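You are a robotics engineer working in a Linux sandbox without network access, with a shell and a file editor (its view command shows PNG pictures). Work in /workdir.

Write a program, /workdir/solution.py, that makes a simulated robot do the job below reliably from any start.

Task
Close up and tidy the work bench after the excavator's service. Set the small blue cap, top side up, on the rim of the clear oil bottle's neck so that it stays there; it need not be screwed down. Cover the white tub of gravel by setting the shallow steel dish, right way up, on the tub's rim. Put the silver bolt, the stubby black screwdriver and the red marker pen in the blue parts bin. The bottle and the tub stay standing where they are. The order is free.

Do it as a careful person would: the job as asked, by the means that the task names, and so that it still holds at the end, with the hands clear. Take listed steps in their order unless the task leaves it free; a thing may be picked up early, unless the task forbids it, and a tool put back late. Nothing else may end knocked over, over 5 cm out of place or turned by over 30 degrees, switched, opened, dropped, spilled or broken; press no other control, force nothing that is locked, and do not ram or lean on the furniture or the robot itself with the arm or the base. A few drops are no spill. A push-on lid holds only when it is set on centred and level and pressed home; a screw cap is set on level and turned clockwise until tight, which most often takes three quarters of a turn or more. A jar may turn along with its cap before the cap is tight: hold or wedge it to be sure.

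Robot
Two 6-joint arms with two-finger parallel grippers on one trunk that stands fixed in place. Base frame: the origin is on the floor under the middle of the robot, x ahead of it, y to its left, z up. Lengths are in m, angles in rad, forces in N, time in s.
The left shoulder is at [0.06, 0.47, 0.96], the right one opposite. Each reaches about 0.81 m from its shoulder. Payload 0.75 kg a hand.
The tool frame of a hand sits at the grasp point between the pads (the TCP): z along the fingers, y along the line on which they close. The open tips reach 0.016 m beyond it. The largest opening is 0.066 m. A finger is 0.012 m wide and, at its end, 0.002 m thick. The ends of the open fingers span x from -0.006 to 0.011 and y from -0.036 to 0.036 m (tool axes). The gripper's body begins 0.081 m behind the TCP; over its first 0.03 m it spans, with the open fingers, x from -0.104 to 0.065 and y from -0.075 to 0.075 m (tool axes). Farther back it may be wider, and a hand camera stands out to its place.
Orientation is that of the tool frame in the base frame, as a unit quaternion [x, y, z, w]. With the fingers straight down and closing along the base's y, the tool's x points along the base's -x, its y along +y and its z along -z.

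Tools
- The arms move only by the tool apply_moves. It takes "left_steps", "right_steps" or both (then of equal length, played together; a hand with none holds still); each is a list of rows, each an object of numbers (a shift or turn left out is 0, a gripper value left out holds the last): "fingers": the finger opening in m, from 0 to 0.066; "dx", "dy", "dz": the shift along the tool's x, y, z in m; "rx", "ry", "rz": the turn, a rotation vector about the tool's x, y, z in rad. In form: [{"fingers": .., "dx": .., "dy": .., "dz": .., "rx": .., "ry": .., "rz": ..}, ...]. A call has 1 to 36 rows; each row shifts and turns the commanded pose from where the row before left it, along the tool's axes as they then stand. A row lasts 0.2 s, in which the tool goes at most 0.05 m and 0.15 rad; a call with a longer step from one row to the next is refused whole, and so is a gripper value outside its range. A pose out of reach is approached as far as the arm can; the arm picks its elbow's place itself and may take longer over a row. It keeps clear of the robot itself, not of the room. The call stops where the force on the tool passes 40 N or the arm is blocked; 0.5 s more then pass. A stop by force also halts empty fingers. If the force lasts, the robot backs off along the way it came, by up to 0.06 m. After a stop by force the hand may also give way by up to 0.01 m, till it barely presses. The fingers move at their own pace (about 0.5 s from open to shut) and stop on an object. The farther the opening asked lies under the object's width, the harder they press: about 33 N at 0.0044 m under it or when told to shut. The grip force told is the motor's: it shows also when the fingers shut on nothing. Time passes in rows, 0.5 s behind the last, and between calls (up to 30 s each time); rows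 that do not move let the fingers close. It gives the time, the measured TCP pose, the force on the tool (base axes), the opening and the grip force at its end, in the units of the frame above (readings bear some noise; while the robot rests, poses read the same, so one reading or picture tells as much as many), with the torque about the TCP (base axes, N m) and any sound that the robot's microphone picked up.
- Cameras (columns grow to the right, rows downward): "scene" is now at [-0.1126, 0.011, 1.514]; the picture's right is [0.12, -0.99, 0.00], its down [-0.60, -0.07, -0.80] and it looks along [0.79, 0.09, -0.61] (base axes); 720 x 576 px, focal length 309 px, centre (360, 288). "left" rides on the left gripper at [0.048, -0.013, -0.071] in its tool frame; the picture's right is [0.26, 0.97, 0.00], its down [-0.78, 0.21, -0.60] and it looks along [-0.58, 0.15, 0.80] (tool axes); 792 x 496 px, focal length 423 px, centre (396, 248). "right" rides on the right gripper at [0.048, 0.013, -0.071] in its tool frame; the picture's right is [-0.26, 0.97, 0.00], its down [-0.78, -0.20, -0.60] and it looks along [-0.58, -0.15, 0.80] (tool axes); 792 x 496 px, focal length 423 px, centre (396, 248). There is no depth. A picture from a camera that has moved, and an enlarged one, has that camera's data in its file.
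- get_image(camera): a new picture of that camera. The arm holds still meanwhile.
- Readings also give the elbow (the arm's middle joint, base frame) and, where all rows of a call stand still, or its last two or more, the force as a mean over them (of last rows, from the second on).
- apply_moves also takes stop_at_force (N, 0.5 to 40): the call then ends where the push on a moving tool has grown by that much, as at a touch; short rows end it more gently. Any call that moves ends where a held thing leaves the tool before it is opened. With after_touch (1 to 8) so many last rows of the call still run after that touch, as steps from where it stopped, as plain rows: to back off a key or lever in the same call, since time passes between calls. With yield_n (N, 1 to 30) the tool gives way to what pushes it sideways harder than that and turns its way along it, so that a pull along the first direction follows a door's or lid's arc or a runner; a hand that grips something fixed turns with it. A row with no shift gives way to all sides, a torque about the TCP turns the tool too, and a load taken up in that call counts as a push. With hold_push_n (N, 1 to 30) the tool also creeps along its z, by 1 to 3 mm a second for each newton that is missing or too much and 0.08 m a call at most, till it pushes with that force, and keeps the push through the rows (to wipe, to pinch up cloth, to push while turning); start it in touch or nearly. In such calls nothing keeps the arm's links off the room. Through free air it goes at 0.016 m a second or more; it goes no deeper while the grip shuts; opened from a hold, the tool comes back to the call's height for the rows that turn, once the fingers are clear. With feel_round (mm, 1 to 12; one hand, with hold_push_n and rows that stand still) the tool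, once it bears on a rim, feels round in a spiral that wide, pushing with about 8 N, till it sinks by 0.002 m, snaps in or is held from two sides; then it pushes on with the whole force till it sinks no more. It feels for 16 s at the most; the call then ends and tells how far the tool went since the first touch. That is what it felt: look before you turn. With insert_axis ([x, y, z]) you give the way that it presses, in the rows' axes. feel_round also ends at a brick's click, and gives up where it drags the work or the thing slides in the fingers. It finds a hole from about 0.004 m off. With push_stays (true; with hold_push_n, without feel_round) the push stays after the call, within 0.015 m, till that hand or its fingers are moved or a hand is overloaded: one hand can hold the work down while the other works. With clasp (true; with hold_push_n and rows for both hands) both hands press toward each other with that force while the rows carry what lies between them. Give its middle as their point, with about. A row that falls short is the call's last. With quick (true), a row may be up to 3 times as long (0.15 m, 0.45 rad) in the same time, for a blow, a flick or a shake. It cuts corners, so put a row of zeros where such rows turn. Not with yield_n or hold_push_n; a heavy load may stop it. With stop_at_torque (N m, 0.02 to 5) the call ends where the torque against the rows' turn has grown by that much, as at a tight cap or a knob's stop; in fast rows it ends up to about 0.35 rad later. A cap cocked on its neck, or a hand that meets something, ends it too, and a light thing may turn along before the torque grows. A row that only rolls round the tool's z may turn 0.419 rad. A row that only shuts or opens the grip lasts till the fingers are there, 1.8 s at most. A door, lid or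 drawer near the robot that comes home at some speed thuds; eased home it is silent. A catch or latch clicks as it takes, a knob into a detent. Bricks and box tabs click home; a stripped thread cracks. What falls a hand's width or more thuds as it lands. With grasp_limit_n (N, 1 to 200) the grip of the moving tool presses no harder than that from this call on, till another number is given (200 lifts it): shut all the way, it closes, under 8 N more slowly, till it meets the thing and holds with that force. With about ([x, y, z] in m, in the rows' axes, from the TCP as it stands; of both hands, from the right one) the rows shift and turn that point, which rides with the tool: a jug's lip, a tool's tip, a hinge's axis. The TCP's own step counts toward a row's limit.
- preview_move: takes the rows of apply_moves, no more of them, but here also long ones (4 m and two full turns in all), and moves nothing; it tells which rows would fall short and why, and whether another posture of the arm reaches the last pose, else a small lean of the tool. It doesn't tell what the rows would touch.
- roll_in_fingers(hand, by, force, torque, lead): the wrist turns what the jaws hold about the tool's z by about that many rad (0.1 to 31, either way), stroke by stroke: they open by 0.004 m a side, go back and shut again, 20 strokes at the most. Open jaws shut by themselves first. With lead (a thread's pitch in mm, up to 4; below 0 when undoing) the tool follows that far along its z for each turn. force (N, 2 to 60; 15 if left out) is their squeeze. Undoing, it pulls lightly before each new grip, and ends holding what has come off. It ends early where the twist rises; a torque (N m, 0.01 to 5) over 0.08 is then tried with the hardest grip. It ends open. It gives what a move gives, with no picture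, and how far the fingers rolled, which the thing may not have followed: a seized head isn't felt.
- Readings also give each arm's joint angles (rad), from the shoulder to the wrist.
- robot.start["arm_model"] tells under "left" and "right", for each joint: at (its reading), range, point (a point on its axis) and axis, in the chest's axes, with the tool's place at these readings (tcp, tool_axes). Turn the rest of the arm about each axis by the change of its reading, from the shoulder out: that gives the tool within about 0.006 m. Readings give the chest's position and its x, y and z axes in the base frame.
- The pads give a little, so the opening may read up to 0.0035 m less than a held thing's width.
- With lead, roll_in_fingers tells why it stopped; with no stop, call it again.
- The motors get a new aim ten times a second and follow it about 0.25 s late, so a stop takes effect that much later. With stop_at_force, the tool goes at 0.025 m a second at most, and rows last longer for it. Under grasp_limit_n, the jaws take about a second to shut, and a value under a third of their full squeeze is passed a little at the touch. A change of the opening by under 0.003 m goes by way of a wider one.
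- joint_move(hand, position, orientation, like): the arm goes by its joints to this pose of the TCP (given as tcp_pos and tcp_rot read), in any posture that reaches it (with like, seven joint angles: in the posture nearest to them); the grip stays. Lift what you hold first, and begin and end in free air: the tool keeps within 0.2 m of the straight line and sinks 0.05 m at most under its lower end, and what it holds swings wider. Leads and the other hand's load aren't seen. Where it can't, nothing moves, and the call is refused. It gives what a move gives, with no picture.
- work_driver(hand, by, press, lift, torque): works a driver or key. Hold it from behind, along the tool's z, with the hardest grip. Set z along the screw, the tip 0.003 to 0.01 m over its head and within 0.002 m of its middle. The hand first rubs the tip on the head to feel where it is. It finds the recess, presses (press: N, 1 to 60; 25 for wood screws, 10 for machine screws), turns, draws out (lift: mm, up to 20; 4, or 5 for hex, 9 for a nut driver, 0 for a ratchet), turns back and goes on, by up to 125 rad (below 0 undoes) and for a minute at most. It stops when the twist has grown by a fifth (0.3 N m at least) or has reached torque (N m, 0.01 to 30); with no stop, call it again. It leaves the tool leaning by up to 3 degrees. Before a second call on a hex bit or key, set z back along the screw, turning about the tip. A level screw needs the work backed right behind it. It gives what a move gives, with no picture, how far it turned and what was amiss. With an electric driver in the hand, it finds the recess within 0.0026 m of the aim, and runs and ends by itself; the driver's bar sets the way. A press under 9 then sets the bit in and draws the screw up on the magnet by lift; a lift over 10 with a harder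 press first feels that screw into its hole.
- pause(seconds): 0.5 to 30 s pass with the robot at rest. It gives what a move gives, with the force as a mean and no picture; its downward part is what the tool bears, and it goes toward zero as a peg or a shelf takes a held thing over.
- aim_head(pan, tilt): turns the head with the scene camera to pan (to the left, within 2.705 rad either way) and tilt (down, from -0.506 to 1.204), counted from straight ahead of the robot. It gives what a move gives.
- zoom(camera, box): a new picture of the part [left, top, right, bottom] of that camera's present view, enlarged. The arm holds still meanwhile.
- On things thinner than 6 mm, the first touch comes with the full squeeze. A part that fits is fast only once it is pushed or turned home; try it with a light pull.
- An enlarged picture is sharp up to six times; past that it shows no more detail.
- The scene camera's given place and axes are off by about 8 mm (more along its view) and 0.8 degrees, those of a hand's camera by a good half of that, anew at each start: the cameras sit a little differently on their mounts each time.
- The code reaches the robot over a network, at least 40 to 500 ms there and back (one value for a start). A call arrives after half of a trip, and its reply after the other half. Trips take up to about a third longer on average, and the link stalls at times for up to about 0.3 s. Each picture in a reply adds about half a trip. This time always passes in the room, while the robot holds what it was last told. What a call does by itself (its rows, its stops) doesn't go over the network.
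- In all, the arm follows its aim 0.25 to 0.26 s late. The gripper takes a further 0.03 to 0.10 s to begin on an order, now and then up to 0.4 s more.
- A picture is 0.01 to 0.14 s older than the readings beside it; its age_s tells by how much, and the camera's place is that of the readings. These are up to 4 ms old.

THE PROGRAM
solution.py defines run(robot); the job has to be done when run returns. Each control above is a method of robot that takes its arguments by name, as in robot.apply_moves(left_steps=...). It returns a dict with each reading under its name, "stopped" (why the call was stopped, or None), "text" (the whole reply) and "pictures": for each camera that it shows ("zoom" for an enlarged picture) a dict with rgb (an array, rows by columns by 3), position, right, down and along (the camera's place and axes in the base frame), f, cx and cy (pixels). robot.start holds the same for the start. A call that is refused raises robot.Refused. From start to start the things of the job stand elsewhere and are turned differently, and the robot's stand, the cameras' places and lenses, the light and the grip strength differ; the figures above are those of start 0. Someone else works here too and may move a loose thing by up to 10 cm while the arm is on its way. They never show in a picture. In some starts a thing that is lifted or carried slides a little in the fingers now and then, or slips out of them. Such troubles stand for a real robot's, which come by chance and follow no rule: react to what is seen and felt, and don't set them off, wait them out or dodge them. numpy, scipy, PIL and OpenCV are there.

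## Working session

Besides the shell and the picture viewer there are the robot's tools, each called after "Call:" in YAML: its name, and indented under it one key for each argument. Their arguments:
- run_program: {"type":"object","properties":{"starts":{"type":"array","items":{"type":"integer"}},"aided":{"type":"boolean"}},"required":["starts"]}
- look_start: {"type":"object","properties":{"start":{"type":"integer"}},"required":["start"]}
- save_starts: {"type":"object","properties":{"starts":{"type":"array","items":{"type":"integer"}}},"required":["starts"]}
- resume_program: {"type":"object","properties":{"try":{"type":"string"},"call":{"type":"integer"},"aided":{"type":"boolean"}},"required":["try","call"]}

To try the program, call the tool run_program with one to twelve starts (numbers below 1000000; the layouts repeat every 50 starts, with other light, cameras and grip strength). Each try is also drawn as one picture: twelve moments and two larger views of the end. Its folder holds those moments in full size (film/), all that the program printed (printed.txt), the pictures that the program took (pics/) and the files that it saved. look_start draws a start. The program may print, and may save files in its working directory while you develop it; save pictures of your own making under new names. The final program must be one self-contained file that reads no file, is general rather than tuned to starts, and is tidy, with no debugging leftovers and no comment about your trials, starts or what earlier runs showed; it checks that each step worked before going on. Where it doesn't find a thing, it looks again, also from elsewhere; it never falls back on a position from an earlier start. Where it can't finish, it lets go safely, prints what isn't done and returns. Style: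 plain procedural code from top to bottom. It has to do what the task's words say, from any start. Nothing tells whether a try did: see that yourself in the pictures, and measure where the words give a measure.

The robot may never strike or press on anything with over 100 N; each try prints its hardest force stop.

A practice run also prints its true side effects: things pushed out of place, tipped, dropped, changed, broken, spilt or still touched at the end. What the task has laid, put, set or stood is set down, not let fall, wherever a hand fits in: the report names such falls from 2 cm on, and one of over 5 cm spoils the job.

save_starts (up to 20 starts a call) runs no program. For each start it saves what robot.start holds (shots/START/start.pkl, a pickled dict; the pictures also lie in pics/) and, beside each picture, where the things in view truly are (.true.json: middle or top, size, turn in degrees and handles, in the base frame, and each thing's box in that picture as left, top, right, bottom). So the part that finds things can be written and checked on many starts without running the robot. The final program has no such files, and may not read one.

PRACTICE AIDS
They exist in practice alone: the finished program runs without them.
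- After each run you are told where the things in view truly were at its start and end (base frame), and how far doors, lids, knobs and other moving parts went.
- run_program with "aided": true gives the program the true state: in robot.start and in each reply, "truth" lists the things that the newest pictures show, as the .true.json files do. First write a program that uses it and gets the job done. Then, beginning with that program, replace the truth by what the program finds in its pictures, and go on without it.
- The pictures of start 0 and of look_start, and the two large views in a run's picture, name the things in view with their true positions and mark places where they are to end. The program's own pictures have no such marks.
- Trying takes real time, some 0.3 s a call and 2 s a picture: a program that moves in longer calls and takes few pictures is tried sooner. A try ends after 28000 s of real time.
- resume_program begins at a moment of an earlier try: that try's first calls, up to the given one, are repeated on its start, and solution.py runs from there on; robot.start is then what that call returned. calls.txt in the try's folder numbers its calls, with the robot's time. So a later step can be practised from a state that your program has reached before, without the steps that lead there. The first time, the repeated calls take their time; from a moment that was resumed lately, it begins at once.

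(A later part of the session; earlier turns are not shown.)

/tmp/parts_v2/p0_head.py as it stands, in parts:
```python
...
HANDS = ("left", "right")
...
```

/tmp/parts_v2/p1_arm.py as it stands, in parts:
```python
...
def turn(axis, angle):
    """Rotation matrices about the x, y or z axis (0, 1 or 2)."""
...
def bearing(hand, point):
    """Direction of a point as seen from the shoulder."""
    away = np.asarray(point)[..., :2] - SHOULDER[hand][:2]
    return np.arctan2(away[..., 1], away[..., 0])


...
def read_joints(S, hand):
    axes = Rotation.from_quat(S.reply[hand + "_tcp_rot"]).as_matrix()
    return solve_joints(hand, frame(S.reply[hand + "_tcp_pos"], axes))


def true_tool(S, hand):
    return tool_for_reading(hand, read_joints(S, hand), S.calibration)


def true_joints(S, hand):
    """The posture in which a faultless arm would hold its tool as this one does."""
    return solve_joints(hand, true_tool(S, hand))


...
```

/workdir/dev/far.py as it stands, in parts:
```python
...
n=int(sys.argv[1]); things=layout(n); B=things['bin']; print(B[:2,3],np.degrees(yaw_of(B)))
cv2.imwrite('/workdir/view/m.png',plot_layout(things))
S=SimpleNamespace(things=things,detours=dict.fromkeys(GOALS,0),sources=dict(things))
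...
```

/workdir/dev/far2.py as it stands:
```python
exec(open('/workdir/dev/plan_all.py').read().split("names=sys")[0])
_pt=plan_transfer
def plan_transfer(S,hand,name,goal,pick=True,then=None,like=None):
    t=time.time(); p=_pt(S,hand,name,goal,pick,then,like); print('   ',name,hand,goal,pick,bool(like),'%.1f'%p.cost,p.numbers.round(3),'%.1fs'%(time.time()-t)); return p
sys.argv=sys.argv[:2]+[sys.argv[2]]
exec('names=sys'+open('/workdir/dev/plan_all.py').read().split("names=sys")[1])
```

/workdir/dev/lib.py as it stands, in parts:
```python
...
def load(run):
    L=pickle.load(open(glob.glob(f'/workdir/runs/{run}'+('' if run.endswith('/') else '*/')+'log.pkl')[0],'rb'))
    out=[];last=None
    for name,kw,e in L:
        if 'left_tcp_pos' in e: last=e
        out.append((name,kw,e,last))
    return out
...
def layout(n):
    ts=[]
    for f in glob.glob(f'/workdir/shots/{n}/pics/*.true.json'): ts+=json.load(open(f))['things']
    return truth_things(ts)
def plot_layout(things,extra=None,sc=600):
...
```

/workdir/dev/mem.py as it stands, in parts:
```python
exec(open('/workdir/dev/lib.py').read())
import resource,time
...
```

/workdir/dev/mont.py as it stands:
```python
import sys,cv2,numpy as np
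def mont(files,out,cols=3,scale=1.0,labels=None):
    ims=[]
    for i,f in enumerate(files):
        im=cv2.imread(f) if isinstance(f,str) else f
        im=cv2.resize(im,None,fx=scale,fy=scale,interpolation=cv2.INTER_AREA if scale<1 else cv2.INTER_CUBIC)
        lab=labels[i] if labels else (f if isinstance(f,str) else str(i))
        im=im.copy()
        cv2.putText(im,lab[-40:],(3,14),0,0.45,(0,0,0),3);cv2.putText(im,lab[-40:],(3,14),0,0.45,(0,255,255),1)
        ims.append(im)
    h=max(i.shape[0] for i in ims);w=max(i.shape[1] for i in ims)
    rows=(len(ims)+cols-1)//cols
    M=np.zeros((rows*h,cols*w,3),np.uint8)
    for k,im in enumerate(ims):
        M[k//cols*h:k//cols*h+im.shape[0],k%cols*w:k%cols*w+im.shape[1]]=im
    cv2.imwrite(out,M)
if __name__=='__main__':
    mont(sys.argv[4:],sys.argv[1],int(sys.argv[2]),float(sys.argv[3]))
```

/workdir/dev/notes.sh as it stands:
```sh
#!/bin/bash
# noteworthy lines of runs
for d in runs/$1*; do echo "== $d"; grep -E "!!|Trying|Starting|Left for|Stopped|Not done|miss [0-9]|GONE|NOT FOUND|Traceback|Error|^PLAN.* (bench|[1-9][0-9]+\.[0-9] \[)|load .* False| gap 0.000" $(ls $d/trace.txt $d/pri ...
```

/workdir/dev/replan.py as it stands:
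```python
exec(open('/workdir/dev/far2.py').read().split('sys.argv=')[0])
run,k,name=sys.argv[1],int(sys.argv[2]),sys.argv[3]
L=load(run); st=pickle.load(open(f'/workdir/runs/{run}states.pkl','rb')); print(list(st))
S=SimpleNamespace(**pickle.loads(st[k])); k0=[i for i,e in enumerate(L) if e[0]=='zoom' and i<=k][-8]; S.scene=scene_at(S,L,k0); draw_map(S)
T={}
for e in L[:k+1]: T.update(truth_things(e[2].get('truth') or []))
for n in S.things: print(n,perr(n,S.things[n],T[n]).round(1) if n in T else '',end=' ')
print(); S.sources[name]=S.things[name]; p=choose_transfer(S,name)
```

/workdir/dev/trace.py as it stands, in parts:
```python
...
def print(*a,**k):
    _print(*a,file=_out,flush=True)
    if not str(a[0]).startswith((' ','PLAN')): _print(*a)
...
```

Call:
resume_program:
  try: "015_start27"
  call: 160
  aided: true

```text
start 27: the program ran to its end; ended at 344 s after 60 calls; force stops 30, the hardest at 40 N; side effects: dish is still touched; dish does not stay where it was left; picture: runs/016_start27/film.png
truly, at the start (base frame, m): lid middle [0.54, -0.4, 0.908], turned -90.0 degrees; bottle of hydraulic oil middle [0.487, -0.28, 0.994], turned -47.0 degrees; steel parts dish middle [0.62, 0.06, 0.921], turned -90.0 degrees; tub of model gravel middle [0.603, -0.145, 0.943], turned -100.0 degrees; marker pen middle [0.513, 0.451, 0.909], turned 171.0 degrees; parts bin middle [0.478, 0.274, 0.962], turned 117.0 degrees; stubby screwdriver middle [0.481, 0.117, 0.916], turned -1.0 degrees; bolt middle [0.465, 0.051, 0.909], turned 111.0 degrees; kitchen scale tare button middle [0.634, 0.455, 0.919], slid to -0.0 (shut 0.0, open 0.002)
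truly, at the end (base frame, m): lid middle [0.54, -0.4, 0.908], turned -90.0 degrees; bottle of hydraulic oil middle [0.487, -0.28, 0.994], turned -47.0 degrees; steel parts dish middle [0.61, 0.053, 0.925], turned -99.0 degrees; tub of model gravel middle [0.603, -0.145, 0.943], turned -100.0 degrees; marker pen middle [0.512, 0.29, 0.913], turned 81.0 degrees; parts bin middle [0.478, 0.274, 0.962], turned 116.0 degrees; stubby screwdriver middle [0.481, 0.117, 0.916], turned -1.0 degrees; test card middle [0.77, 0.06, 0.901]; left bench drawer middle [0.518, 0.315, 0.789], slid to 0.0 (shut 0.0, open 0.34); charger start key middle [0.802, 0.291, 0.941], slid to -0.0 (shut 0.0, open 0.002); rubber stamp middle [0.9, 0.08, 0.939], turned -90.0 degrees; right bench drawer middle [0.518, -0.27, 0.789], slid to 0.0 (shut 0.0, open 0.34); kitchen scale tare button middle [0.634, 0.455, 0.919], slid to -0.0 (shut 0.0, open 0.002); battery pack with the green stripe middle [0.93, 0.18, 0.914], turned -86.0 degrees; pack charger middle [0.878, 0.32, 0.92], turned -90.0 degrees
truly, parts that move: kitchen scale tare button slides from 0 (shut) to 2 (open) mm: -0 at the start, -0 to -0 on the way, -0 at the end; left bench drawer slides from 0 (shut) to 340 (open) mm: 0 at the start, 0 to 0 on the way, 0 at the end; charger start key slides from 0 (shut) to 2 (open) mm: -0 at the start, -0 to -0 on the way, -0 at the end; right bench drawer slides from 0 (shut) to 340 (open) mm: 0 at the start, 0 to 0 on the way, 0 at the end; oil flow dial turns from -120 (shut) to 120 (open) degrees: 0 at the start, 0 to 0 on the way, 0 at the end
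base ['stopped in row 6  dq [-5.  8.] lag [0. 0.] Fr 24'] 0.0029
e-30 ['stopped in row 5  dq [-2. -0.] lag [0. 0.] Fr 21'] 0.0031
e-60 ['stopped in row 7  dq [-8. -4.] lag [0. 0.] Fr 14'] 0.0031
pre-30 ['stopped in row 7  dq [-10. -11.] lag [0. 0.] Fr -22'] 0.0031
pre-50 ['stopped in row 6  dq [-10. -20.] lag [0. 0.] Fr 1'] 0.0031
slow ['stopped in row 10 dq [-10.  15.] lag [0. 0.] Fr 25'] 0.0031
fast ['stopped in row 4  dq [-10.  13.] lag [0. 0.] Fr 23'] 0.0031
fast e-60 ['stopped in row 4  dq [-12.  -1.] lag [0. 0.] Fr 14'] 0.0031
yield ['stopped in row 5  dq [-10.  14.] lag [0. 0.] Fr 19'] 0.0031
quick ['stopped in row 2  dq [-13.  22.] lag [0. 0.] Fr 25'] 0.0031
base ['stopped in row 4  dq [-16.  29.] lag [0. 0.] Fr 26'] 0.003
e-30 ['stopped in row 6  dq [-18.  16.] lag [0. 0.] Fr -16'] 0.003
e-60 ['stopped in row 8  dq [-17. -32.] lag [0. 0.] Fr 3'] 0.0031
pre-30 ['stopped in row 8  dq [-16. -15.] lag [0. 0.] Fr 4'] 0.0031
pre-50 ['stopped in row 8  dq [-21. -28.] lag [0. 0.] Fr 12'] 0.0031
slow ['stopped in row 13 dq [-15.  16.] lag [0. 0.] Fr 11'] 0.0031
fast ['stopped in row 4  dq [-14.  20.] lag [0. 0.] Fr 13'] 0.0031
fast e-60 ['stopped in row 4  dq [-18. -24.] lag [0. 0.] Fr 7'] 0.0031
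yield ['stopped in row 4  dq [-16.  26.] lag [0. 0.] Fr 0'] 0.0031
quick ['stopped in row 2  dq [-17.  30.] lag [0. 0.] Fr 23'] 0.0031
base ['stopped in row 5  dq [-20.  30.] lag [0. 0.] Fr 0'] 0.0031
e-30 ['stopped in row 8  dq [-19. -13.] lag [0. 0.] Fr 12'] 0.0031
e-60 ['stopped in row 7  dq [-20. -16.] lag [0. 0.] Fr -18'] 0.0031
pre-30 ['stopped in row 7  dq [-17.  -6.] lag [0. 0.] Fr 4'] 0.0031
pre-50 ['stopped in row 7  dq [-22. -34.] lag [0. 0.] Fr -9'] 0.0031
slow ['stopped in row 13 dq [-20.  17.] lag [0. 0.] Fr 14'] 0.003
fast ['stopped in row 3  dq [-18.  33.] lag [0. 0.] Fr -24'] 0.003
fast e-60 ['stopped in row 4  dq [-16. -53.] lag [0. 0.] Fr 9'] 0.003
yield ['stopped in row 5  dq [-15.  25.] lag [0. 0.] Fr 26'] 0.0029
quick ['stopped in row 2  dq [-16.  29.] lag [0. 0.] Fr 24'] 0.0031
```

```bash
cd /workdir && time python3 dev/replan.py 015_start13/ 126 screwdriver; dev/notes.sh 015_start13 | head -30; cat dev/wall.py
```

```text
[42, 96, 126, 174, 225, 366]
bin [ 5.1 -5.9 -0.9] tub [ 0.1 -3.8  0. ] bottle [-0.9 -5.   0. ] dish [ 1.1 -5.7  0. ] bolt [ 0.4 -2.3  2.6] cap [-2.4 -4.6  0. ] marker [ 1.5 -6.7 -1.1] screwdriver [-0.7 -5.2 -1.4] 
    screwdriver left bin True False 85.8 [ 0.35  -0.623 -0.047  1.    -0.022  0.028 -0.004 -1.261 -0.116  0.269  0.009  0.   ] 5.1s
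    screwdriver right bin True False inf [-1.    -1.    -0.85  -1.    -0.028 -0.1   -0.06  -3.142 -0.6   -0.8    0.002  0.   ] 0.5s
    screwdriver left bin False False 0.8 [-0.439  0.241  0.121  0.157 -0.021  0.042 -0.003  1.526 -0.039  0.141  0.004  0.   ] 4.1s
    screwdriver left bin True True 85.1 [-0.4   -0.876 -0.059  1.    -0.019  0.054 -0.008 -1.085 -0.283  0.043  0.015  0.   ] 5.7s
    screwdriver left bench True False 83.1 [-0.348 -0.069 -0.053  1.    -0.02   0.396  0.4   -2.178  0.     0.     0.     0.   ] 3.4s
    screwdriver right bench True False inf [-1.    -1.    -0.85  -1.    -0.028  0.3   -0.55  -3.142  0.     0.     0.     0.   ] 1.6s
== runs/015_start13
   !! call 114 stopped in row 1 (left hand): the held thing left the tool; the commanded pose is now the measured one []
   114 gap 0.0001
Starting over: the screwdriver has slipped out of the fingers.
   116 miss 12
PLAN 126 screwdriver left bin 85.1 [-0.4  -0.88 -0.06  1.   -0.02  0.05 -0.01 -1.09 -0.28  0.04  0.02  0.  ]
Left for later: the screwdriver is hard to get at.
PLAN 366 screwdriver left bin 87.4 [-0.77 -0.63  0.07  1.   -0.02 -0.04  0.01  1.92 -0.15 -0.    0.02  0.  ]
Left for later: the screwdriver is hard to get at.
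PLAN 366 screwdriver left bin 87.4 [-0.77 -0.63  0.07  1.   -0.02 -0.04  0.01  1.92 -0.15 -0.    0.02  0.  ]
Left for later: the screwdriver is hard to get at.
Not done: the screwdriver is not at the bin.
exec(open('/workdir/dev/plan_all.py').read().split("names=sys")[0])
n=int(sys.argv[1]); things=layout(n); B=things['bin']; print(B[:2,3],np.degrees(yaw_of(B)))
for name in RODS:
  for side in (1,-1):
    out='%s side %d:'%(name,side)
    for d in (0.02,0.03,0.04,0.05,0.06):
        T={k:v for k,v in things.items() if k in('bin','bottle')}; T[name]=B@standing(0,side*(0.075+d),0,0)
        S=SimpleNamespace(things=T); here=free_space(T,('bench',name)); low,high=grip_box(name); best=np.inf
        for hand in HANDS:
            def cost(x):
                g=grips_for(name,x); return g.cost+grip_cost(here,hand,T[name]@g.grip,g.opening)
            best=min(best,search(cost,random_tries(low,high,1500),low,high,16)[1])
        out+=' %5.1f'%best
    print(out,T[name][:2,3].round(2),flush=True)
real	0m27.594s
user	0m22.017s
sys	0m5.286s
```

View /workdir/runs/015_start13/film.png

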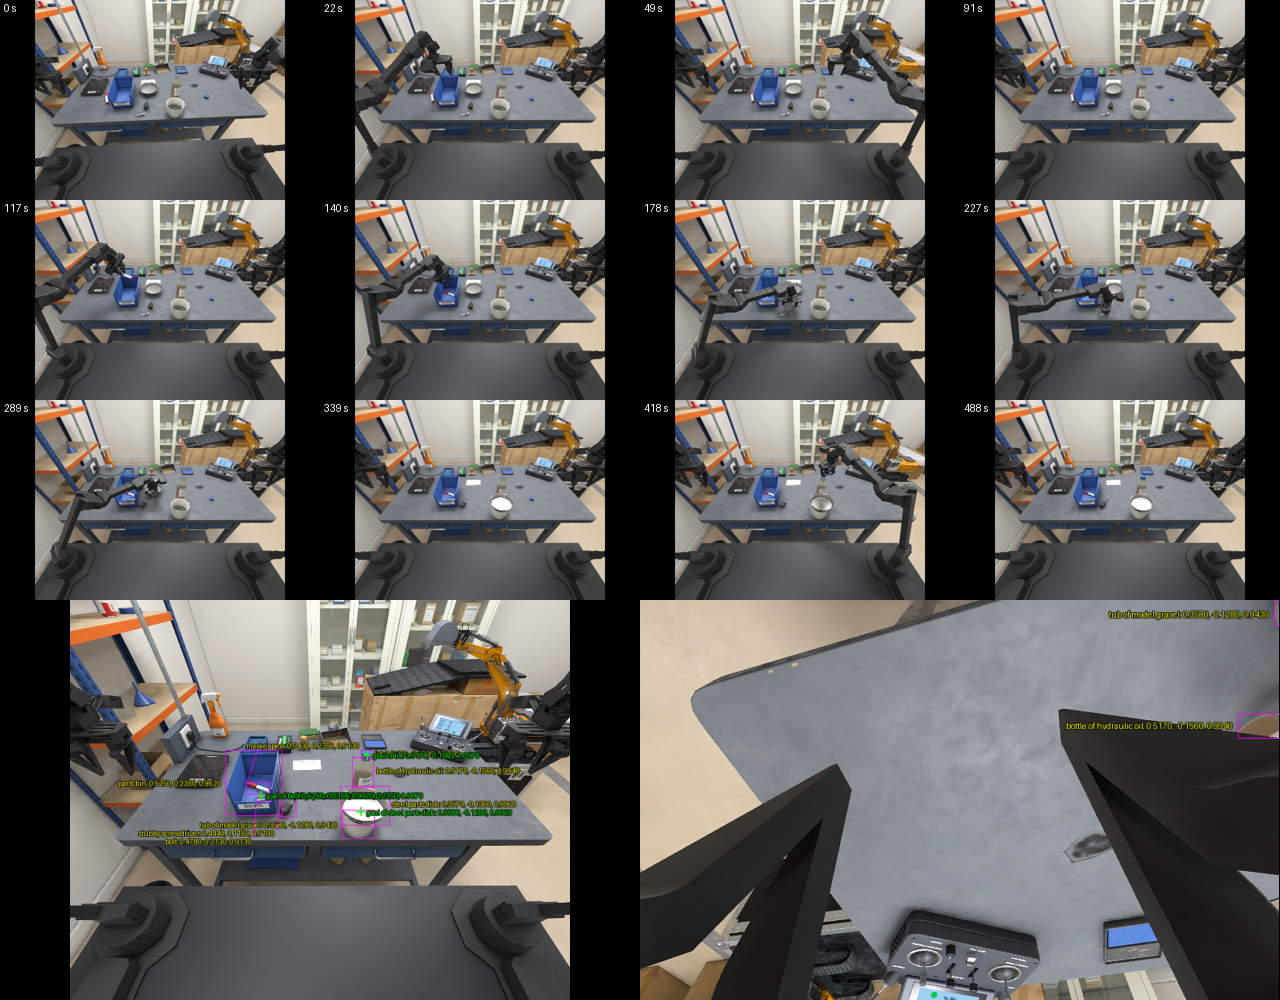

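```bash
cd /workdir && for n in 13 4 9 22; do python3 dev/wall.py $n; done 2>&1
```

```text
[0.525 0.235] -177.0
marker side 1: 162.6  24.8  10.2   8.1   5.5 [0.53 0.1 ]
marker side -1: 162.5  24.9   9.8   6.9   3.7 [0.52 0.37]
screwdriver side 1: 152.0 153.4  11.2   8.6   6.5 [0.53 0.1 ]
screwdriver side -1: 154.3 142.1   9.2   5.3   3.7 [0.52 0.37]
bolt side 1: 155.1  15.1  10.6   8.2   6.1 [0.53 0.1 ]
bolt side -1: 137.3  13.5  10.3   7.5   3.9 [0.52 0.37]
[0.438 0.299] -175.0
marker side 1: 163.3  62.0   9.9   7.2   3.8 [0.45 0.16]
marker side -1: 163.4  24.4   9.3   6.8   3.7 [0.43 0.43]
screwdriver side 1: 149.0 155.8   9.6   5.4   3.8 [0.45 0.16]
screwdriver side -1: 148.6 141.1   9.1   5.3   3.6 [0.43 0.43]
bolt side 1: 136.0  13.4  10.1   8.3   4.0 [0.45 0.16]
bolt side -1: 149.9  13.5  10.3   7.5   3.8 [0.43 0.43]
[0.486 0.146] 1.0
marker side 1: 161.7  62.0   9.4   6.6   3.6 [0.48 0.28]
marker side -1: 162.7  24.7   9.4   6.6   3.9 [0.49 0.01]
screwdriver side 1: 154.2 131.1  10.3   5.3   3.7 [0.48 0.28]
screwdriver side -1: 149.9 157.3   9.3   5.5   3.8 [0.49 0.01]
bolt side 1: 136.1  13.3  10.0   7.9   3.9 [0.48 0.28]
bolt side -1: 156.0  13.6  10.0   7.4   4.3 [0.49 0.01]
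[0.535 0.281] 176.00000000000003
marker side 1: 163.1  24.7   9.9   7.2   4.4 [0.53 0.15]
marker side -1: 163.0  24.8   9.9   7.1   3.7 [0.54 0.42]
screwdriver side 1: 151.8 142.4  10.6   6.2   4.8 [0.53 0.15]
screwdriver side -1: 148.5 140.7   9.4   5.3   3.7 [0.54 0.42]
bolt side 1: 153.5  13.6  10.1   7.9   4.7 [0.53 0.15]
bolt side -1: 150.9  13.8  10.1   7.7   3.9 [0.54 0.42]
```

```bash
cd /workdir && ls shots | tr '\n' ' '; python3 - <<'E'
exec(open('/workdir/dev/lib.py').read())
ims=[]
for n in range(0,40):
    try: t=layout(n)
    except Exception as e: continue
    if not t: continue
    im=plot_layout(t,sc=260); cv2.putText(im,str(n),(3,15),0,0.5,(0,0,0)); ims.append(im[10:,20:-20] if 0 else im)
while len(ims)%5: ims.append(ims[0]*0)
cv2.imwrite('/workdir/view/m.png',np.vstack([np.hstack(ims[i:i+5]) for i in range(0,len(ims),5)]))
E
```

```text
0 1 10 11 12 13 14 15 16 17 18 19 2 20 21 22 23 24 25 26 27 28 29 3 30 31 32 33 34 35 36 37 38 39 4 5 6 7 8 9 
```

View /workdir/view/m.png

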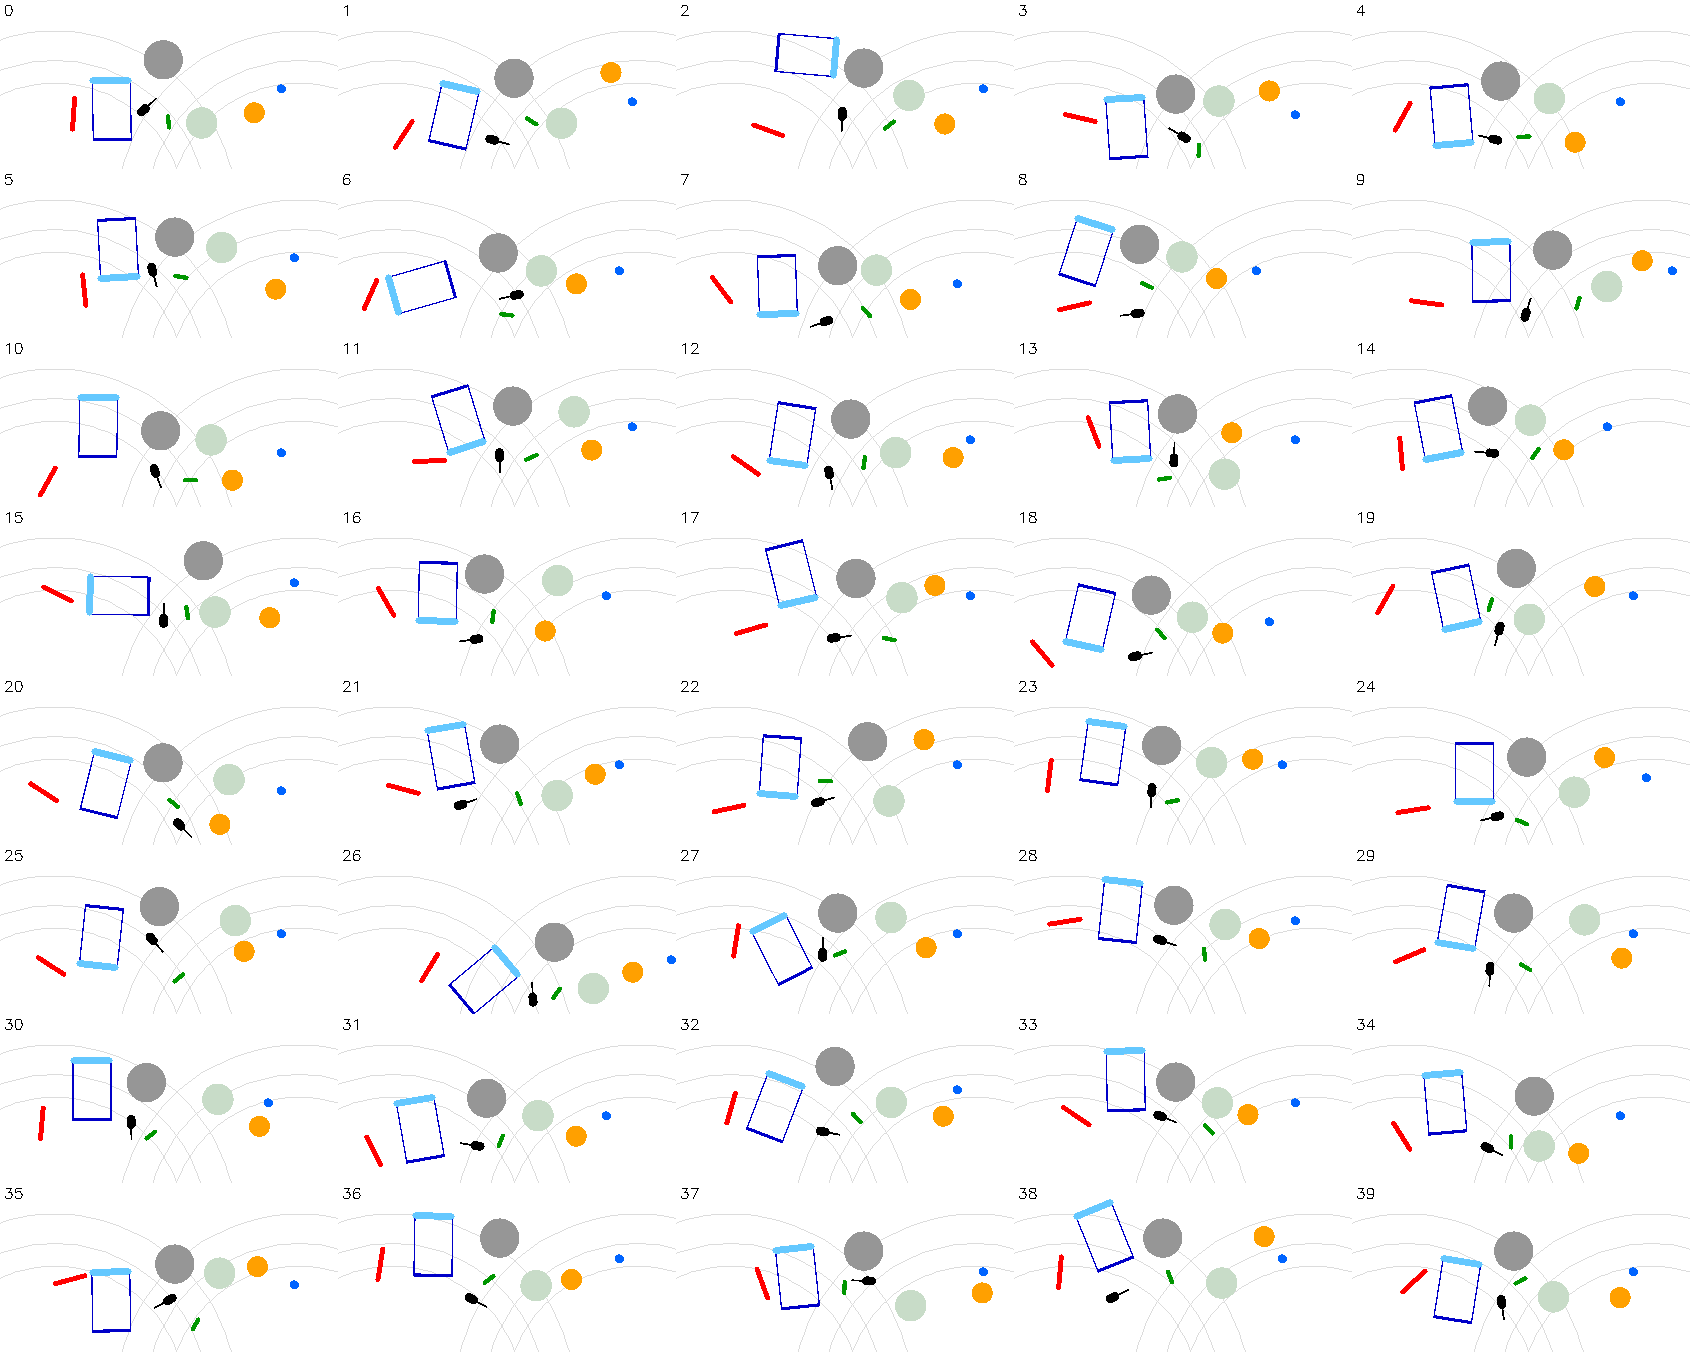

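```bash
cd /workdir && cat > /tmp/e.py <<'E'
exec(open('/workdir/dev/lib.py').read())
for d in sorted(glob.glob('/workdir/runs/01[3-5]_*/log.pkl')):
    run=d.split('/')[-2]+'/'; L=load(run)
    try: cal=pickle.load(open(d[:-7]+'cal.pkl','rb'))
    except: continue
    S=SimpleNamespace(calibration=cal); out=run; prev={h:0.066 for h in HANDS}
    for k,(n,kw,e,last) in enumerate(L):
        if n!='apply_moves': continue
        for h in HANDS:
            g=e[h+'_finger_gap']; S.reply=e
            if (0.0015<g<0.006)!=(0.0015<prev[h]<0.006):
                out+=' | %s%s %.2f/%.2f/%.2f'%(h[0],'+' if g<0.006 else '-',read_joints(S,h)[1],read_joints(S,h)[2],true_joints(S,h)[2])
            prev[h]=g
    t=[x for e in L for x in e[2].get('truth') or [] if x['name']=='steel parts dish'][-1]; u=[x for e in L for x in e[2].get('truth') or [] if x['name']=='tub of model gravel'][-1]
    print(out[:120],' off',((np.array(t['centre'])-u['centre'])*1000).round(),t['tilt'])
E
python3 /tmp/e.py
```

```text
013_start10/ | r+ 0.81/0.90/0.89 | r- 0.29/1.50/1.49  off [ 4.  1. 53.] 0
013_start11/ | r+ 0.84/0.83/0.87 | r- 0.39/1.34/1.36  off [ 5.  3. 53.] 0
013_start4/ | l+ 0.47/1.46/1.46 | l+ 0.38/1.17/1.18 | r+ 0.78/0.88/0.87 | r- 0.44/1.22/1.21  off [ 3.  1. 53.] 0
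013_start5/ | r+ 0.85/0.80/0.77 | r- 0.33/1.45/1.43  off [ 3.  0. 53.] 0
013_start6/ | l+ 0.64/1.19/1.18 | l- 0.76/0.71/0.69  off [ 3. -2. 53.] 0
013_start7/ | r+ 0.79/0.84/0.83 | r- 0.33/1.37/1.37  off [ 3.  2. 53.] 0
013_start8/ | l+ 0.68/1.02/1.01 | l+ 0.46/1.02/1.02 | l+ 0.65/1.06/1.06 | l- 0.57/0.96/0.96  off [ 4. -2. 53.] 0
013_start9/ | r+ 0.68/0.99/0.98 | r- -0.13/1.94/1.94  off [ 3. -2. 53.] 0
014_start12/ | r+ 0.84/0.76/0.75 | r- 0.01/1.82/1.82  off [ 3.  2. 53.] 0
014_start14/ | l+ 0.54/1.31/1.30 | l- 0.70/0.80/0.78  off [ 3. -8. 53.] 0
014_start15/ | r+ 0.81/0.83/0.80 | r- 0.10/1.73/1.72  off [ 5. -1. 53.] 0
014_start16/ | l+ 0.65/1.07/1.07 | l- 0.29/1.69/1.69 | r+ 0.74/0.91/0.90 | r- 0.46/1.15/1.15  off [ 5.  5. 53.] 0
014_start17/ | r+ 0.84/0.80/0.79 | r- 0.22/1.59/1.58  off [ 6.  1. 53.] 0
014_start18/ | l+ 0.56/1.21/1.20 | l- 0.55/0.98/0.97  off [ 4. -4. 53.] 0
014_start19/ | l+ 0.86/0.76/0.82 | l- 0.40/1.33/1.35  off [ 5. -2. 53.] 0
014_start2/ | r+ 0.79/0.86/0.82 | r- 0.11/1.72/1.69  off [ 5.  4. 53.] 0
014_start21/ | l+ 0.74/1.04/1.03 | l- 0.79/0.67/0.66  off [-2. -6. 53.] 0
014_start22/ | r+ 0.83/0.79/0.81 | r- -0.01/1.89/1.89  off [ 6.  4. 53.] 0
015_start13/ | l+ 0.77/0.89/0.89 | l- 0.66/0.84/0.85  off [-1. -8. 53.] 0
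015_start19/ | l+ 0.88/0.71/0.77 | l- 0.44/1.25/1.27  off [ 6. -4. 53.] 0
015_start20/ | r+ 0.91/0.77/0.77 | r- 0.64/1.00/1.00  off [ 3. -7. 53.] 0
015_start23/ | l+ 0.64/1.25/1.26 | l- 0.90/0.45/0.47  off [ 2.  8. 57.] 5
015_start24/ | r+ 0.84/0.72/0.76 | r- 0.06/1.73/1.74  off [ 1.  1. 53.] 0
015_start25/ | l+ 0.81/0.80/0.81 | l- 0.72/0.99/1.00 | r+ 0.60/1.16/1.15 | r- 0.43/1.21/1.19  off [ 1.  4. 53.] 0
015_start26/ | r+ 0.60/1.17/1.14 | r- 0.14/1.66/1.64  off [ 5. -4. 53.] 0
015_start27/ | r+ 0.95/0.68/0.63 | r- 0.93/0.72/0.68 | r+ 0.91/0.76/0.72 | r- 0.90/0.78/0.74 | r+ 0.90/0.79/0.75 | r- 0.  off [ 11. 195. -22.] 0
015_start28/ | l+ 0.79/0.91/0.90 | l- 0.50/1.45/1.44 | r+ 0.70/0.97/0.99 | r- 0.57/0.99/1.00  off [-1.  2. 53.] 0
015_start29/ | r+ 0.96/0.68/0.70 | r- 0.96/0.68/0.69 | r+ 0.94/0.72/0.74 | r- 0.96/0.70/0.72 | r+ 0.96/0.66/0.68 | r- 0.  off [ 11. 265. -22.] 0
```

```bash
cd /workdir && cat > /tmp/e.py <<'E'
exec(open('/workdir/dev/lib.py').read())
for d in sorted(glob.glob('/workdir/runs/01[3-5]_*/log.pkl')):
    run=d.split('/')[-2]+'/'; L=load(run)
    try: cal=pickle.load(open(d[:-7]+'cal.pkl','rb'))
    except: continue
    S=SimpleNamespace(calibration=cal); prev={h:0.066 for h in HANDS}; last=None
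    for k,(n,kw,e,_) in enumerate(L):
        if n!='apply_moves': continue
        for h in HANDS:
            g=e[h+'_finger_gap']
            if 0.0015<prev[h]<0.006 and g>0.02: last=(k,h)
            prev[h]=g
    k,h=last; P=[]
    for j in range(k-16,k+1):
        if L[j][0]=='apply_moves' and h+'_steps' in L[j][1]:
            S.reply=L[j][2]; T=true_tool(S,h); b=bearing(h,T[:3,3]); P.append(T[:3,3]@turn(2,b if not P else b0)); b0=b if len(P)==1 else b0
    P=np.array(P); P=(P-P[-2])*1000
    print(run[:-1],h[0],' '.join('%d,%d'%(p[0],p[2]) for p in P[-11:]))
E
python3 /tmp/e.py; grep -B14 -A3 "on rim dish" runs/015_start23/trace.txt | cut -c1-200
```

```text
013_start10 r -2,28 -1,22 0,20 0,19 0,16 -1,15 -1,8 0,2 0,0 0,0 0,0
013_start11 r -7,49 -5,28 -4,21 -4,20 -3,18 -3,16 -1,12 -1,6 0,1 0,0 0,-1
013_start4 r 0,25 0,23 1,19 1,19 1,16 -1,13 -1,7 -1,1 -1,0 0,0 0,-4
013_start5 r -3,23 -3,20 -4,16 0,18 0,17 -1,16 -2,10 -1,5 -1,0 0,0 0,-1
013_start6 l -3,46 -5,45 -3,17 -3,15 0,16 -2,16 -1,10 -1,5 0,1 0,0 0,0
013_start7 r -6,44 -3,27 -3,21 -2,18 -2,15 -2,14 -1,8 -1,2 -1,1 0,0 0,0
013_start8 l -9,42 -9,52 -5,28 -3,23 -3,20 -2,17 -1,12 0,10 0,0 0,0 0,0
013_start9 r -4,27 -3,22 -1,21 -1,18 -1,17 -3,16 -2,12 -1,6 -1,2 0,0 0,-5
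014_start12 r -3,23 -1,18 -1,18 0,17 0,16 -1,14 -2,9 -1,3 0,0 0,0 0,0
014_start14 l -9,53 -3,27 -2,21 -1,17 -1,16 -2,10 -1,8 0,1 0,0 0,0 0,0
014_start15 r -9,46 -5,30 -4,23 -4,22 -4,18 -3,17 -2,12 -1,5 -1,1 0,0 0,0
014_start16 r -9,43 -6,42 -3,20 -3,17 -3,13 -2,14 -1,11 0,5 0,0 0,0 0,0
014_start17 r -1,21 0,18 0,16 0,15 0,15 1,11 -2,7 -1,1 -1,0 0,0 0,-3
014_start18 l -6,44 -7,43 -4,25 -4,20 -3,16 -3,15 -2,8 -2,4 0,0 0,0 0,-1
014_start19 l -6,16 -2,16 -3,15 -3,14 -4,14 -2,14 -1,12 -1,5 -1,1 0,0 0,-1
014_start2 r -6,27 -5,21 -4,20 -3,18 -4,14 -3,13 -2,9 -1,5 0,1 0,0 0,-2
014_start21 l 1,18 1,15 0,13 -2,14 0,15 0,12 -1,8 -1,2 -1,1 0,0 0,-1
014_start22 r -3,21 -2,16 -2,15 -2,14 -1,11 -5,8 -4,8 -2,4 -1,0 0,0 0,-4
015_start13 l -3,19 -3,19 -2,19 -2,13 -5,11 -4,12 -3,12 -2,4 -1,0 0,0 0,0
015_start19 l -6,45 -4,28 -3,22 -2,19 -1,19 -2,14 -1,8 0,4 0,1 0,0 0,-2
015_start20 r -3,32 -2,26 -2,26 -2,20 -2,20 -2,14 -1,9 -1,3 0,0 0,0 0,-2
015_start23 l -6,50 -7,49 -4,31 -3,21 -2,21 -2,16 -1,12 -1,5 0,1 0,0 0,0
015_start24 r -5,28 -4,24 -4,19 -4,19 -3,18 -3,14 -1,7 -1,3 0,0 0,0 0,0
015_start25 r -5,47 -2,27 -1,20 0,16 0,14 -1,13 0,7 0,1 0,1 0,0 0,-6
015_start26 r -1,19 -1,16 -1,16 0,13 -1,13 -2,13 -1,7 0,3 0,1 0,0 0,-6
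015_start27 r -1,-12 -1,-11 -2,-11 -2,-5 -1,-3 -3,-11 -1,-10 -2,-11 -3,-11 0,0 1,21
015_start28 r -4,19 -4,15 -1,15 -1,14 -3,12 -1,12 -1,10 0,4 0,0 0,0 0,-6
015_start29 r 4,1 3,0 2,0 2,3 1,0 1,4 0,0 1,2 1,1 0,0 0,0
   197 expect dish left sc 0.58 sh 0.64 there err [-1.5  2.2  0. ] yaw 0 tilt 0/0
   198 aim [-1.  -1.2] above 38.3
   203 lower left 0.0 T[dish 0.615 0.114 0.921 yaw -22 tilt 0 @203] 
   205 aim [0.5 0.6] above 5.8
   206 expect dish left sc 0.52 sh 0.49 hidden err [-2.4  2.4  0. ] yaw 0 tilt 0/0
   210 lower left -3.5 T[dish 0.615 0.114 0.921 yaw -22 tilt 0 @210] 
   213 load dish True sc 0.61 sh 0.32 err [ 3.4 -0.9 -0.6] yaw 0 tilt 3/2 gap 0.0032 [28.8 55.4 42.7]
   217 load dish True sc 0.56 sh 0.33 err [-2.6 -8.1 -2.2] yaw 0 tilt 6/3 gap 0.0032 [25.4 52.5 46.8]
   218 expect tub None sc 0.75 sh 0.47 there err [-0.4  3.  -0.5] yaw 0 tilt 0/0
   220 aim [0.  0.4] above 40.9
   224 lower left -0.1 T[dish 0.550 -0.068 1.017 yaw -65 tilt 4 @224] T[tub 0.549 -0.078 0.943 yaw 27 tilt 0 @224]
   224 aim [-0.2 -0.9] above 7.9
   228 lower left 14.2 T[dish 0.551 -0.070 1.000 yaw -65 tilt 5 @228] T[tub 0.549 -0.078 0.943 yaw 27 tilt 0 @228]
   230 let go T[dish 0.551 -0.070 1.000 yaw -65 tilt 5 @230] T[tub 0.549 -0.078 0.943 yaw 27 tilt 0 @230]
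   235 on rim dish err [-1.8  3.3  0.6] yaw 0 tilt 4/5 True T[dish 0.551 -0.070 1.000 yaw -65 tilt 5 @235] T[tub 0.549 -0.078 0.943 yaw 27 tilt 0 @235]
   244 survey ['marker', 'screwdriver', 'bolt', 'dish'] missing [] cpu 99 MB 679 t 413.4
PLAN 244 cap right bottle 0.5 [-0.92  0.08 -0.44  0.17  0.    0.    0.    0.19  0.    0.    0.    0.  ] T[cap 0.540 -0.350 0.908 yaw -90 tilt 0 @244]
   248 expect cap right sc 0.81 sh 1.00 there err [0.4 3.2 0. ] yaw 0 tilt 0/0
```

```bash
cd /workdir && for d in runs/01[3-5]_*; do f=$(ls $d/trace.txt $d/printed.txt 2>/dev/null | tail -1); echo -n "${d#runs/} "; grep -E "load dish|expect tub|on rim dish" $f | tail -8 | awk '/on rim dish/{print p2 " || " p1 " || " $0; exit} {if($0~/load dish/)p2=$0; else p1=$0}' | sed -E 's/ T\[.*//; s/ +/ /g; s/yaw 0 //g; s/gap [^|]*//; s/[0-9]+ (load dish|expect tub None|on rim dish)//g'; echo; done | grep -v '^$' | cut -c1-190; grep -h "on rim cap" runs/01[3-5]_*/{trace,printed}.txt 2>/dev/null | sed -E 's/ +/ /g; s/yaw -?[0-9]+ //g; s/@[0-9]+//g' | cut -c1-150 | sort -u
```

```text
013_start10   True sc 0.66 sh 0.39 err [-1.3 0.8 0. ] tilt 5/5 ||  sc 0.77 sh 0.38 there err [ 1.1 2.8 -0.5] tilt 0/0 ||  err [ 1.8 3.2 -1.7] tilt 1/0 True
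013_start11   True sc 0.76 sh 0.36 err [-1.2 -4.6 -1.3] tilt 4/4 ||  sc 0.80 sh 0.50 there err [ 3.1 -3.7 -0.5] tilt 0/0 ||  err [ 5. -3.9 -2.2] tilt 1/0 True
013_start4   True sc 0.80 sh 0.21 err [-6.9 -0.2 1.8] tilt 5/6 ||  sc 0.79 sh 0.39 there err [-5. 1. -0.5] tilt 0/0 ||  err [-4.5 0.2 -1. ] tilt 1/0 True
013_start5   True sc 0.65 sh 0.33 err [ 1.1 -2.1 -0.7] tilt 5/5 ||  sc 0.78 sh 0.49 there err [ 2.3 -1.3 -0.5] tilt 0/0 ||  err [ 2.1 -1. -1.1] tilt 1/0 True
013_start6   True sc 0.72 sh 0.32 err [ 1.5 -1.6 0.4] tilt 4/3 ||  sc 0.75 sh 0.46 there err [ 3.7 -0.2 -0.5] tilt 0/0 ||  err [ 2.8 0.5 -0.1] tilt 1/0 True
013_start7   True sc 0.81 sh 0.23 err [-0.6 -2.3 0.9] tilt 5/6 ||  sc 0.74 sh 0.43 there err [ 1.5 -0.5 -0.5] tilt 0/0 ||  err [ 1.6 -0.1 0.6] tilt 1/0 True
013_start8   True sc 0.68 sh 0.35 err [ 0. 5.1 -0. ] tilt 5/6 ||  sc 0.75 sh 0.61 there err [ 1.1 4. -0.5] tilt 0/0 ||  err [1.3 2.1 0.1] tilt 2/0 True
013_start9   True sc 0.73 sh 0.24 err [ 0.9 3.7 -0.5] tilt 6/7 ||  sc 0.78 sh 0.53 there err [ 2.7 0.3 -0.5] tilt 0/0 ||  err [2.4 1.7 1.2] tilt 2/0 True
014_start12   True sc 0.89 sh 0.21 err [ 2.2 -5.8 1.4] tilt 6/7 ||  sc 0.75 sh 0.48 there err [ 5.3 -5. -0.5] tilt 0/0 ||  err [ 4.5 -4.6 0.5] tilt 0/0 True
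014_start13 
014_start14   True sc 0.82 sh 0.29 err [-1.9 5.8 3.4] tilt 4/5 ||  sc 0.75 sh 0.54 there err [ 1.2 -0.5 -0.5] tilt 0/0 ||  err [ 0.2 -0.4 -0.9] tilt 1/0 True
014_start15   False sc 0.67 sh 0.19 err [ 0.3 2.9 -0.4] tilt 5/7 ||  sc 0.74 sh 0.57 there err [ 2.3 0.1 -0.5] tilt 0/0 ||  err [ 3.2 0.1 -0.2] tilt 2/0 True
014_start16   True sc 0.69 sh 0.26 err [-0.7 3.3 3. ] tilt 4/5 ||  sc 0.75 sh 0.51 there err [ 2.2 7. -0.5] tilt 0/0 ||  err [-0.6 8.4 0.4] tilt 0/0 True
014_start17   True sc 0.81 sh 0.34 err [-0.5 -1.1 0.8] tilt 7/6 ||  sc 0.79 sh 0.46 there err [ 3. -0.8 -0.5] tilt 0/0 ||  err [ 3. 0.8 -1.4] tilt 1/0 True
014_start18   True sc 0.70 sh 0.30 err [-2.9 4.5 2.5] tilt 4/4 ||  sc 0.74 sh 0.40 there err [-0.6 2.9 -0.5] tilt 0/0 ||  err [-1.3 2.7 0.2] tilt 0/0 True
014_start19   True sc 0.82 sh 0.31 err [ 6.2 -2.3 0.8] tilt 5/5 ||  sc 0.76 sh 0.38 there err [ 7.8 -3.8 -0.5] tilt 0/0 ||  err [ 6.5 -3.9 1.3] tilt 1/0 True
014_start2   True sc 0.83 sh 0.28 err [-9. 1.2 0.8] tilt 6/6 ||  sc 0.78 sh 0.46 there err [-5.7 1.6 -0.5] tilt 0/0 ||  err [-3.7 2. -1.4] tilt 1/0 True
014_start20 
014_start21   True sc 0.67 sh 0.39 err [1.1 8.1 0.2] tilt 4/4 ||  sc 0.74 sh 0.44 there err [ 0.5 1.9 -0.5] tilt 0/0 ||  err [ 0.9 -0.3 -3.7] tilt 1/0 True
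014_start22   True sc 0.72 sh 0.21 err [4.9 4.4 2.5] tilt 7/9 ||  sc 0.78 sh 0.57 there err [ 7.8 6.3 -0.5] tilt 0/0 ||  err [ 7.6 7.5 -1.4] tilt 1/0 True
015_start13   True sc 0.79 sh 0.32 err [ 1.8 -0.9 1.4] tilt 5/5 ||  sc 0.79 sh 0.46 there err [ 0.7 -4.1 -0.5] tilt 0/0 ||  err [-0.5 -4.5 -0.7] tilt 1/0 True
015_start19   True sc 0.81 sh 0.31 err [ 4.6 -1.4 1.1] tilt 4/5 ||  sc 0.76 sh 0.36 there err [ 8.5 -4.7 -0.5] tilt 0/0 ||  err [ 6.9 -4.7 1. ] tilt 1/0 True
015_start20   True sc 0.61 sh 0.21 err [-1. 14.4 -5.9] tilt 5/6 ||  sc 0.76 sh 0.43 there err [-0.1 3.1 -0.5] tilt 0/0 ||  err [-0.8 4.2 -0.3] tilt 0/0 True
015_start23   True sc 0.56 sh 0.33 err [-2.6 -8.1 -2.2] tilt 6/3 ||  sc 0.75 sh 0.47 there err [-0.4 3. -0.5] tilt 0/0 ||  err [-1.8 3.3 0.6] tilt 4/5 True
015_start24   True sc 0.80 sh 0.29 err [-2.4 -0.6 0.8] tilt 6/7 ||  sc 0.77 sh 0.44 there err [-0.5 -2.1 -0.5] tilt 0/0 ||  err [-0.9 -1.4 -0.3] tilt 0/0 True
015_start25   True sc 0.68 sh 0.29 err [4.4 2.4 3.4] tilt 5/6 ||  sc 0.80 sh 0.44 there err [ 3.9 6.5 -0.5] tilt 0/0 ||  err [2.6 6.8 0.5] tilt 0/0 True
015_start26   True sc 0.71 sh 0.26 err [-7.8 4.8 3.6] tilt 10/7 ||  sc 0.79 sh 0.49 there err [-3.4 1.7 -0.5] tilt 0/0 ||  err [-3.6 1.4 -0.2] tilt 1/0 True
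015_start27 
015_start28   True sc 0.77 sh 0.25 err [1.6 4.3 1.1] tilt 5/6 ||  sc 0.78 sh 0.58 there err [ 3.5 7.1 -0.5] tilt 0/0 ||  err [3.5 7.4 0.2] tilt 0/0 True
015_start29 
 236 on rim cap err [-1.8 0.1 1.1] tilt 2/0 True T[cap 0.491 -0.281 1.086 tilt 0 ] T[bottle 0.491 -0.281 0.994 tilt 0 ]
 269 on rim cap err [ 1.1 3.3 -0.8] tilt 1/0 False T[cap 0.315 -0.164 1.086 tilt 0 ] T[bottle 0.315 -0.164 0.994 tilt 0 ]
 275 on rim cap err [ 0.4 -0.8 1. ] tilt 1/0 True T[cap 0.452 -0.133 1.086 tilt 0 ] T[bottle 0.452 -0.133 0.994 tilt 0 ]
 281 on rim cap err [ 2.2 0.5 -0.1] tilt 1/0 True T[cap 0.529 -0.434 1.086 tilt 0 ] T[bottle 0.529 -0.434 0.994 tilt 0 ]
 282 on rim cap err [ 1.7 0.5 -0.8] tilt 1/0 True T[cap 0.459 -0.356 1.086 tilt 0 ] T[bottle 0.459 -0.356 0.994 tilt 0 ]
 285 on rim cap err [ 3.1 -0.2 -0.3] tilt 2/0 True T[cap 0.381 -0.219 1.086 tilt 0 ] T[bottle 0.381 -0.219 0.994 tilt 0 ]
 293 on rim cap err [-6.1 1.7 0.2] tilt 1/0 True T[cap 0.405 -0.352 1.086 tilt 0 ] T[bottle 0.405 -0.352 0.994 tilt 0 ]
 295 on rim cap err [10.1 10.2 -1. ] tilt 0/0 True T[cap 0.638 -0.272 1.086 tilt 0 ] T[bottle 0.638 -0.272 0.994 tilt 0 ]
 295 on rim cap err [4. 0.1 0.1] tilt 0/0 True T[cap 0.440 -0.235 1.086 tilt 0 ] T[bottle 0.440 -0.235 0.994 tilt 0 ]
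 299 on rim cap err [-0.2 3.6 -0.7] tilt 1/0 True T[cap 0.562 -0.236 1.086 tilt 0 ] T[bottle 0.562 -0.236 0.994 tilt 0 ]
 300 on rim cap err [-0.7 1.8 0.8] tilt 1/0 True T[cap 0.397 -0.121 1.086 tilt 0 ] T[bottle 0.397 -0.121 0.994 tilt 0 ]
 305 on rim cap err [ 2.3 -0.7 -0.7] tilt 1/0 True T[cap 0.580 -0.314 1.086 tilt 0 ] T[bottle 0.580 -0.314 0.994 tilt 0 ]
 307 on rim cap err [ 2.2 -2.1 -1. ] tilt 1/0 True T[cap 0.421 -0.378 1.086 tilt 0 ] T[bottle 0.421 -0.378 0.994 tilt 0 ]
 316 on rim cap err [3.1 5.3 1.7] tilt 0/0 True T[cap 0.473 -0.257 1.086 tilt 0 ] T[bottle 0.473 -0.257 0.994 tilt 0 ]
 317 on rim cap err [ 5.9 -4.4 -0.7] tilt 1/0 True T[cap 0.576 -0.252 1.086 tilt 0 ] T[bottle 0.576 -0.252 0.994 tilt 0 ]
 318 on rim cap err [ 1.6 -4.2 -0.2] tilt 1/0 True T[cap 0.451 -0.294 1.086 tilt 0 ] T[bottle 0.451 -0.294 0.994 tilt 0 ]
 323 on rim cap err [1.2 1.6 0.6] tilt 0/0 True T[cap 0.336 -0.211 1.086 tilt 0 ] T[bottle 0.336 -0.211 0.994 tilt 0 ]
 327 on rim cap err [-0.8 -0.8 -1.3] tilt 1/0 True T[cap 0.569 -0.290 1.086 tilt 0 ] T[bottle 0.569 -0.290 0.994 tilt 0 ]
 330 on rim cap err [ 3.1 -4.7 -0.6] tilt 1/0 True T[cap 0.422 -0.384 1.086 tilt 0 ] T[bottle 0.422 -0.384 0.994 tilt 0 ]
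 335 on rim cap err [1.7 3.2 1. ] tilt 0/0 True T[cap 0.461 -0.097 1.086 tilt 0 ] T[bottle 0.461 -0.097 0.994 tilt 0 ]
 339 on rim cap err [-4.5 0.6 0.8] tilt 0/0 True T[cap 0.335 -0.176 1.086 tilt 0 ] T[bottle 0.335 -0.176 0.994 tilt 0 ]
 343 on rim cap err [ 4.8 6.8 -0.2] tilt 1/0 True T[cap 0.522 -0.261 1.086 tilt 0 ] T[bottle 0.522 -0.261 0.994 tilt 0 ]
 344 on rim cap err [-2.8 1.4 -1.3] tilt 1/0 True T[cap 0.393 -0.452 1.086 tilt 0 ] T[bottle 0.393 -0.452 0.994 tilt 0 ]
 346 on rim cap err [1.5 2.7 0.2] tilt 1/0 True T[cap 0.504 -0.307 1.086 tilt 0 ] T[bottle 0.504 -0.307 0.994 tilt 0 ]
 356 on rim cap err [ 0.7 -5.2 -0.9] tilt 1/0 True T[cap 0.517 -0.156 1.086 tilt 0 ] T[bottle 0.517 -0.156 0.994 tilt 0 ]
 415 on rim cap err [-0. 5.3 1.5] tilt 1/0 True T[cap 0.405 -0.115 1.086 tilt 0 ] T[bottle 0.405 -0.115 0.994 tilt 0 ]
 477 on rim cap err [-5.4 -4.6 0.1] tilt 1/0 False T[cap 0.450 -0.359 1.086 tilt 0 ] T[bottle 0.450 -0.359 0.994 tilt 0 ]
 491 on rim cap err [ 6.2 -5.3 -0.8] tilt 1/0 True T[cap 0.575 -0.254 1.086 tilt 0 ] T[bottle 0.575 -0.254 0.994 tilt 0 ]
```

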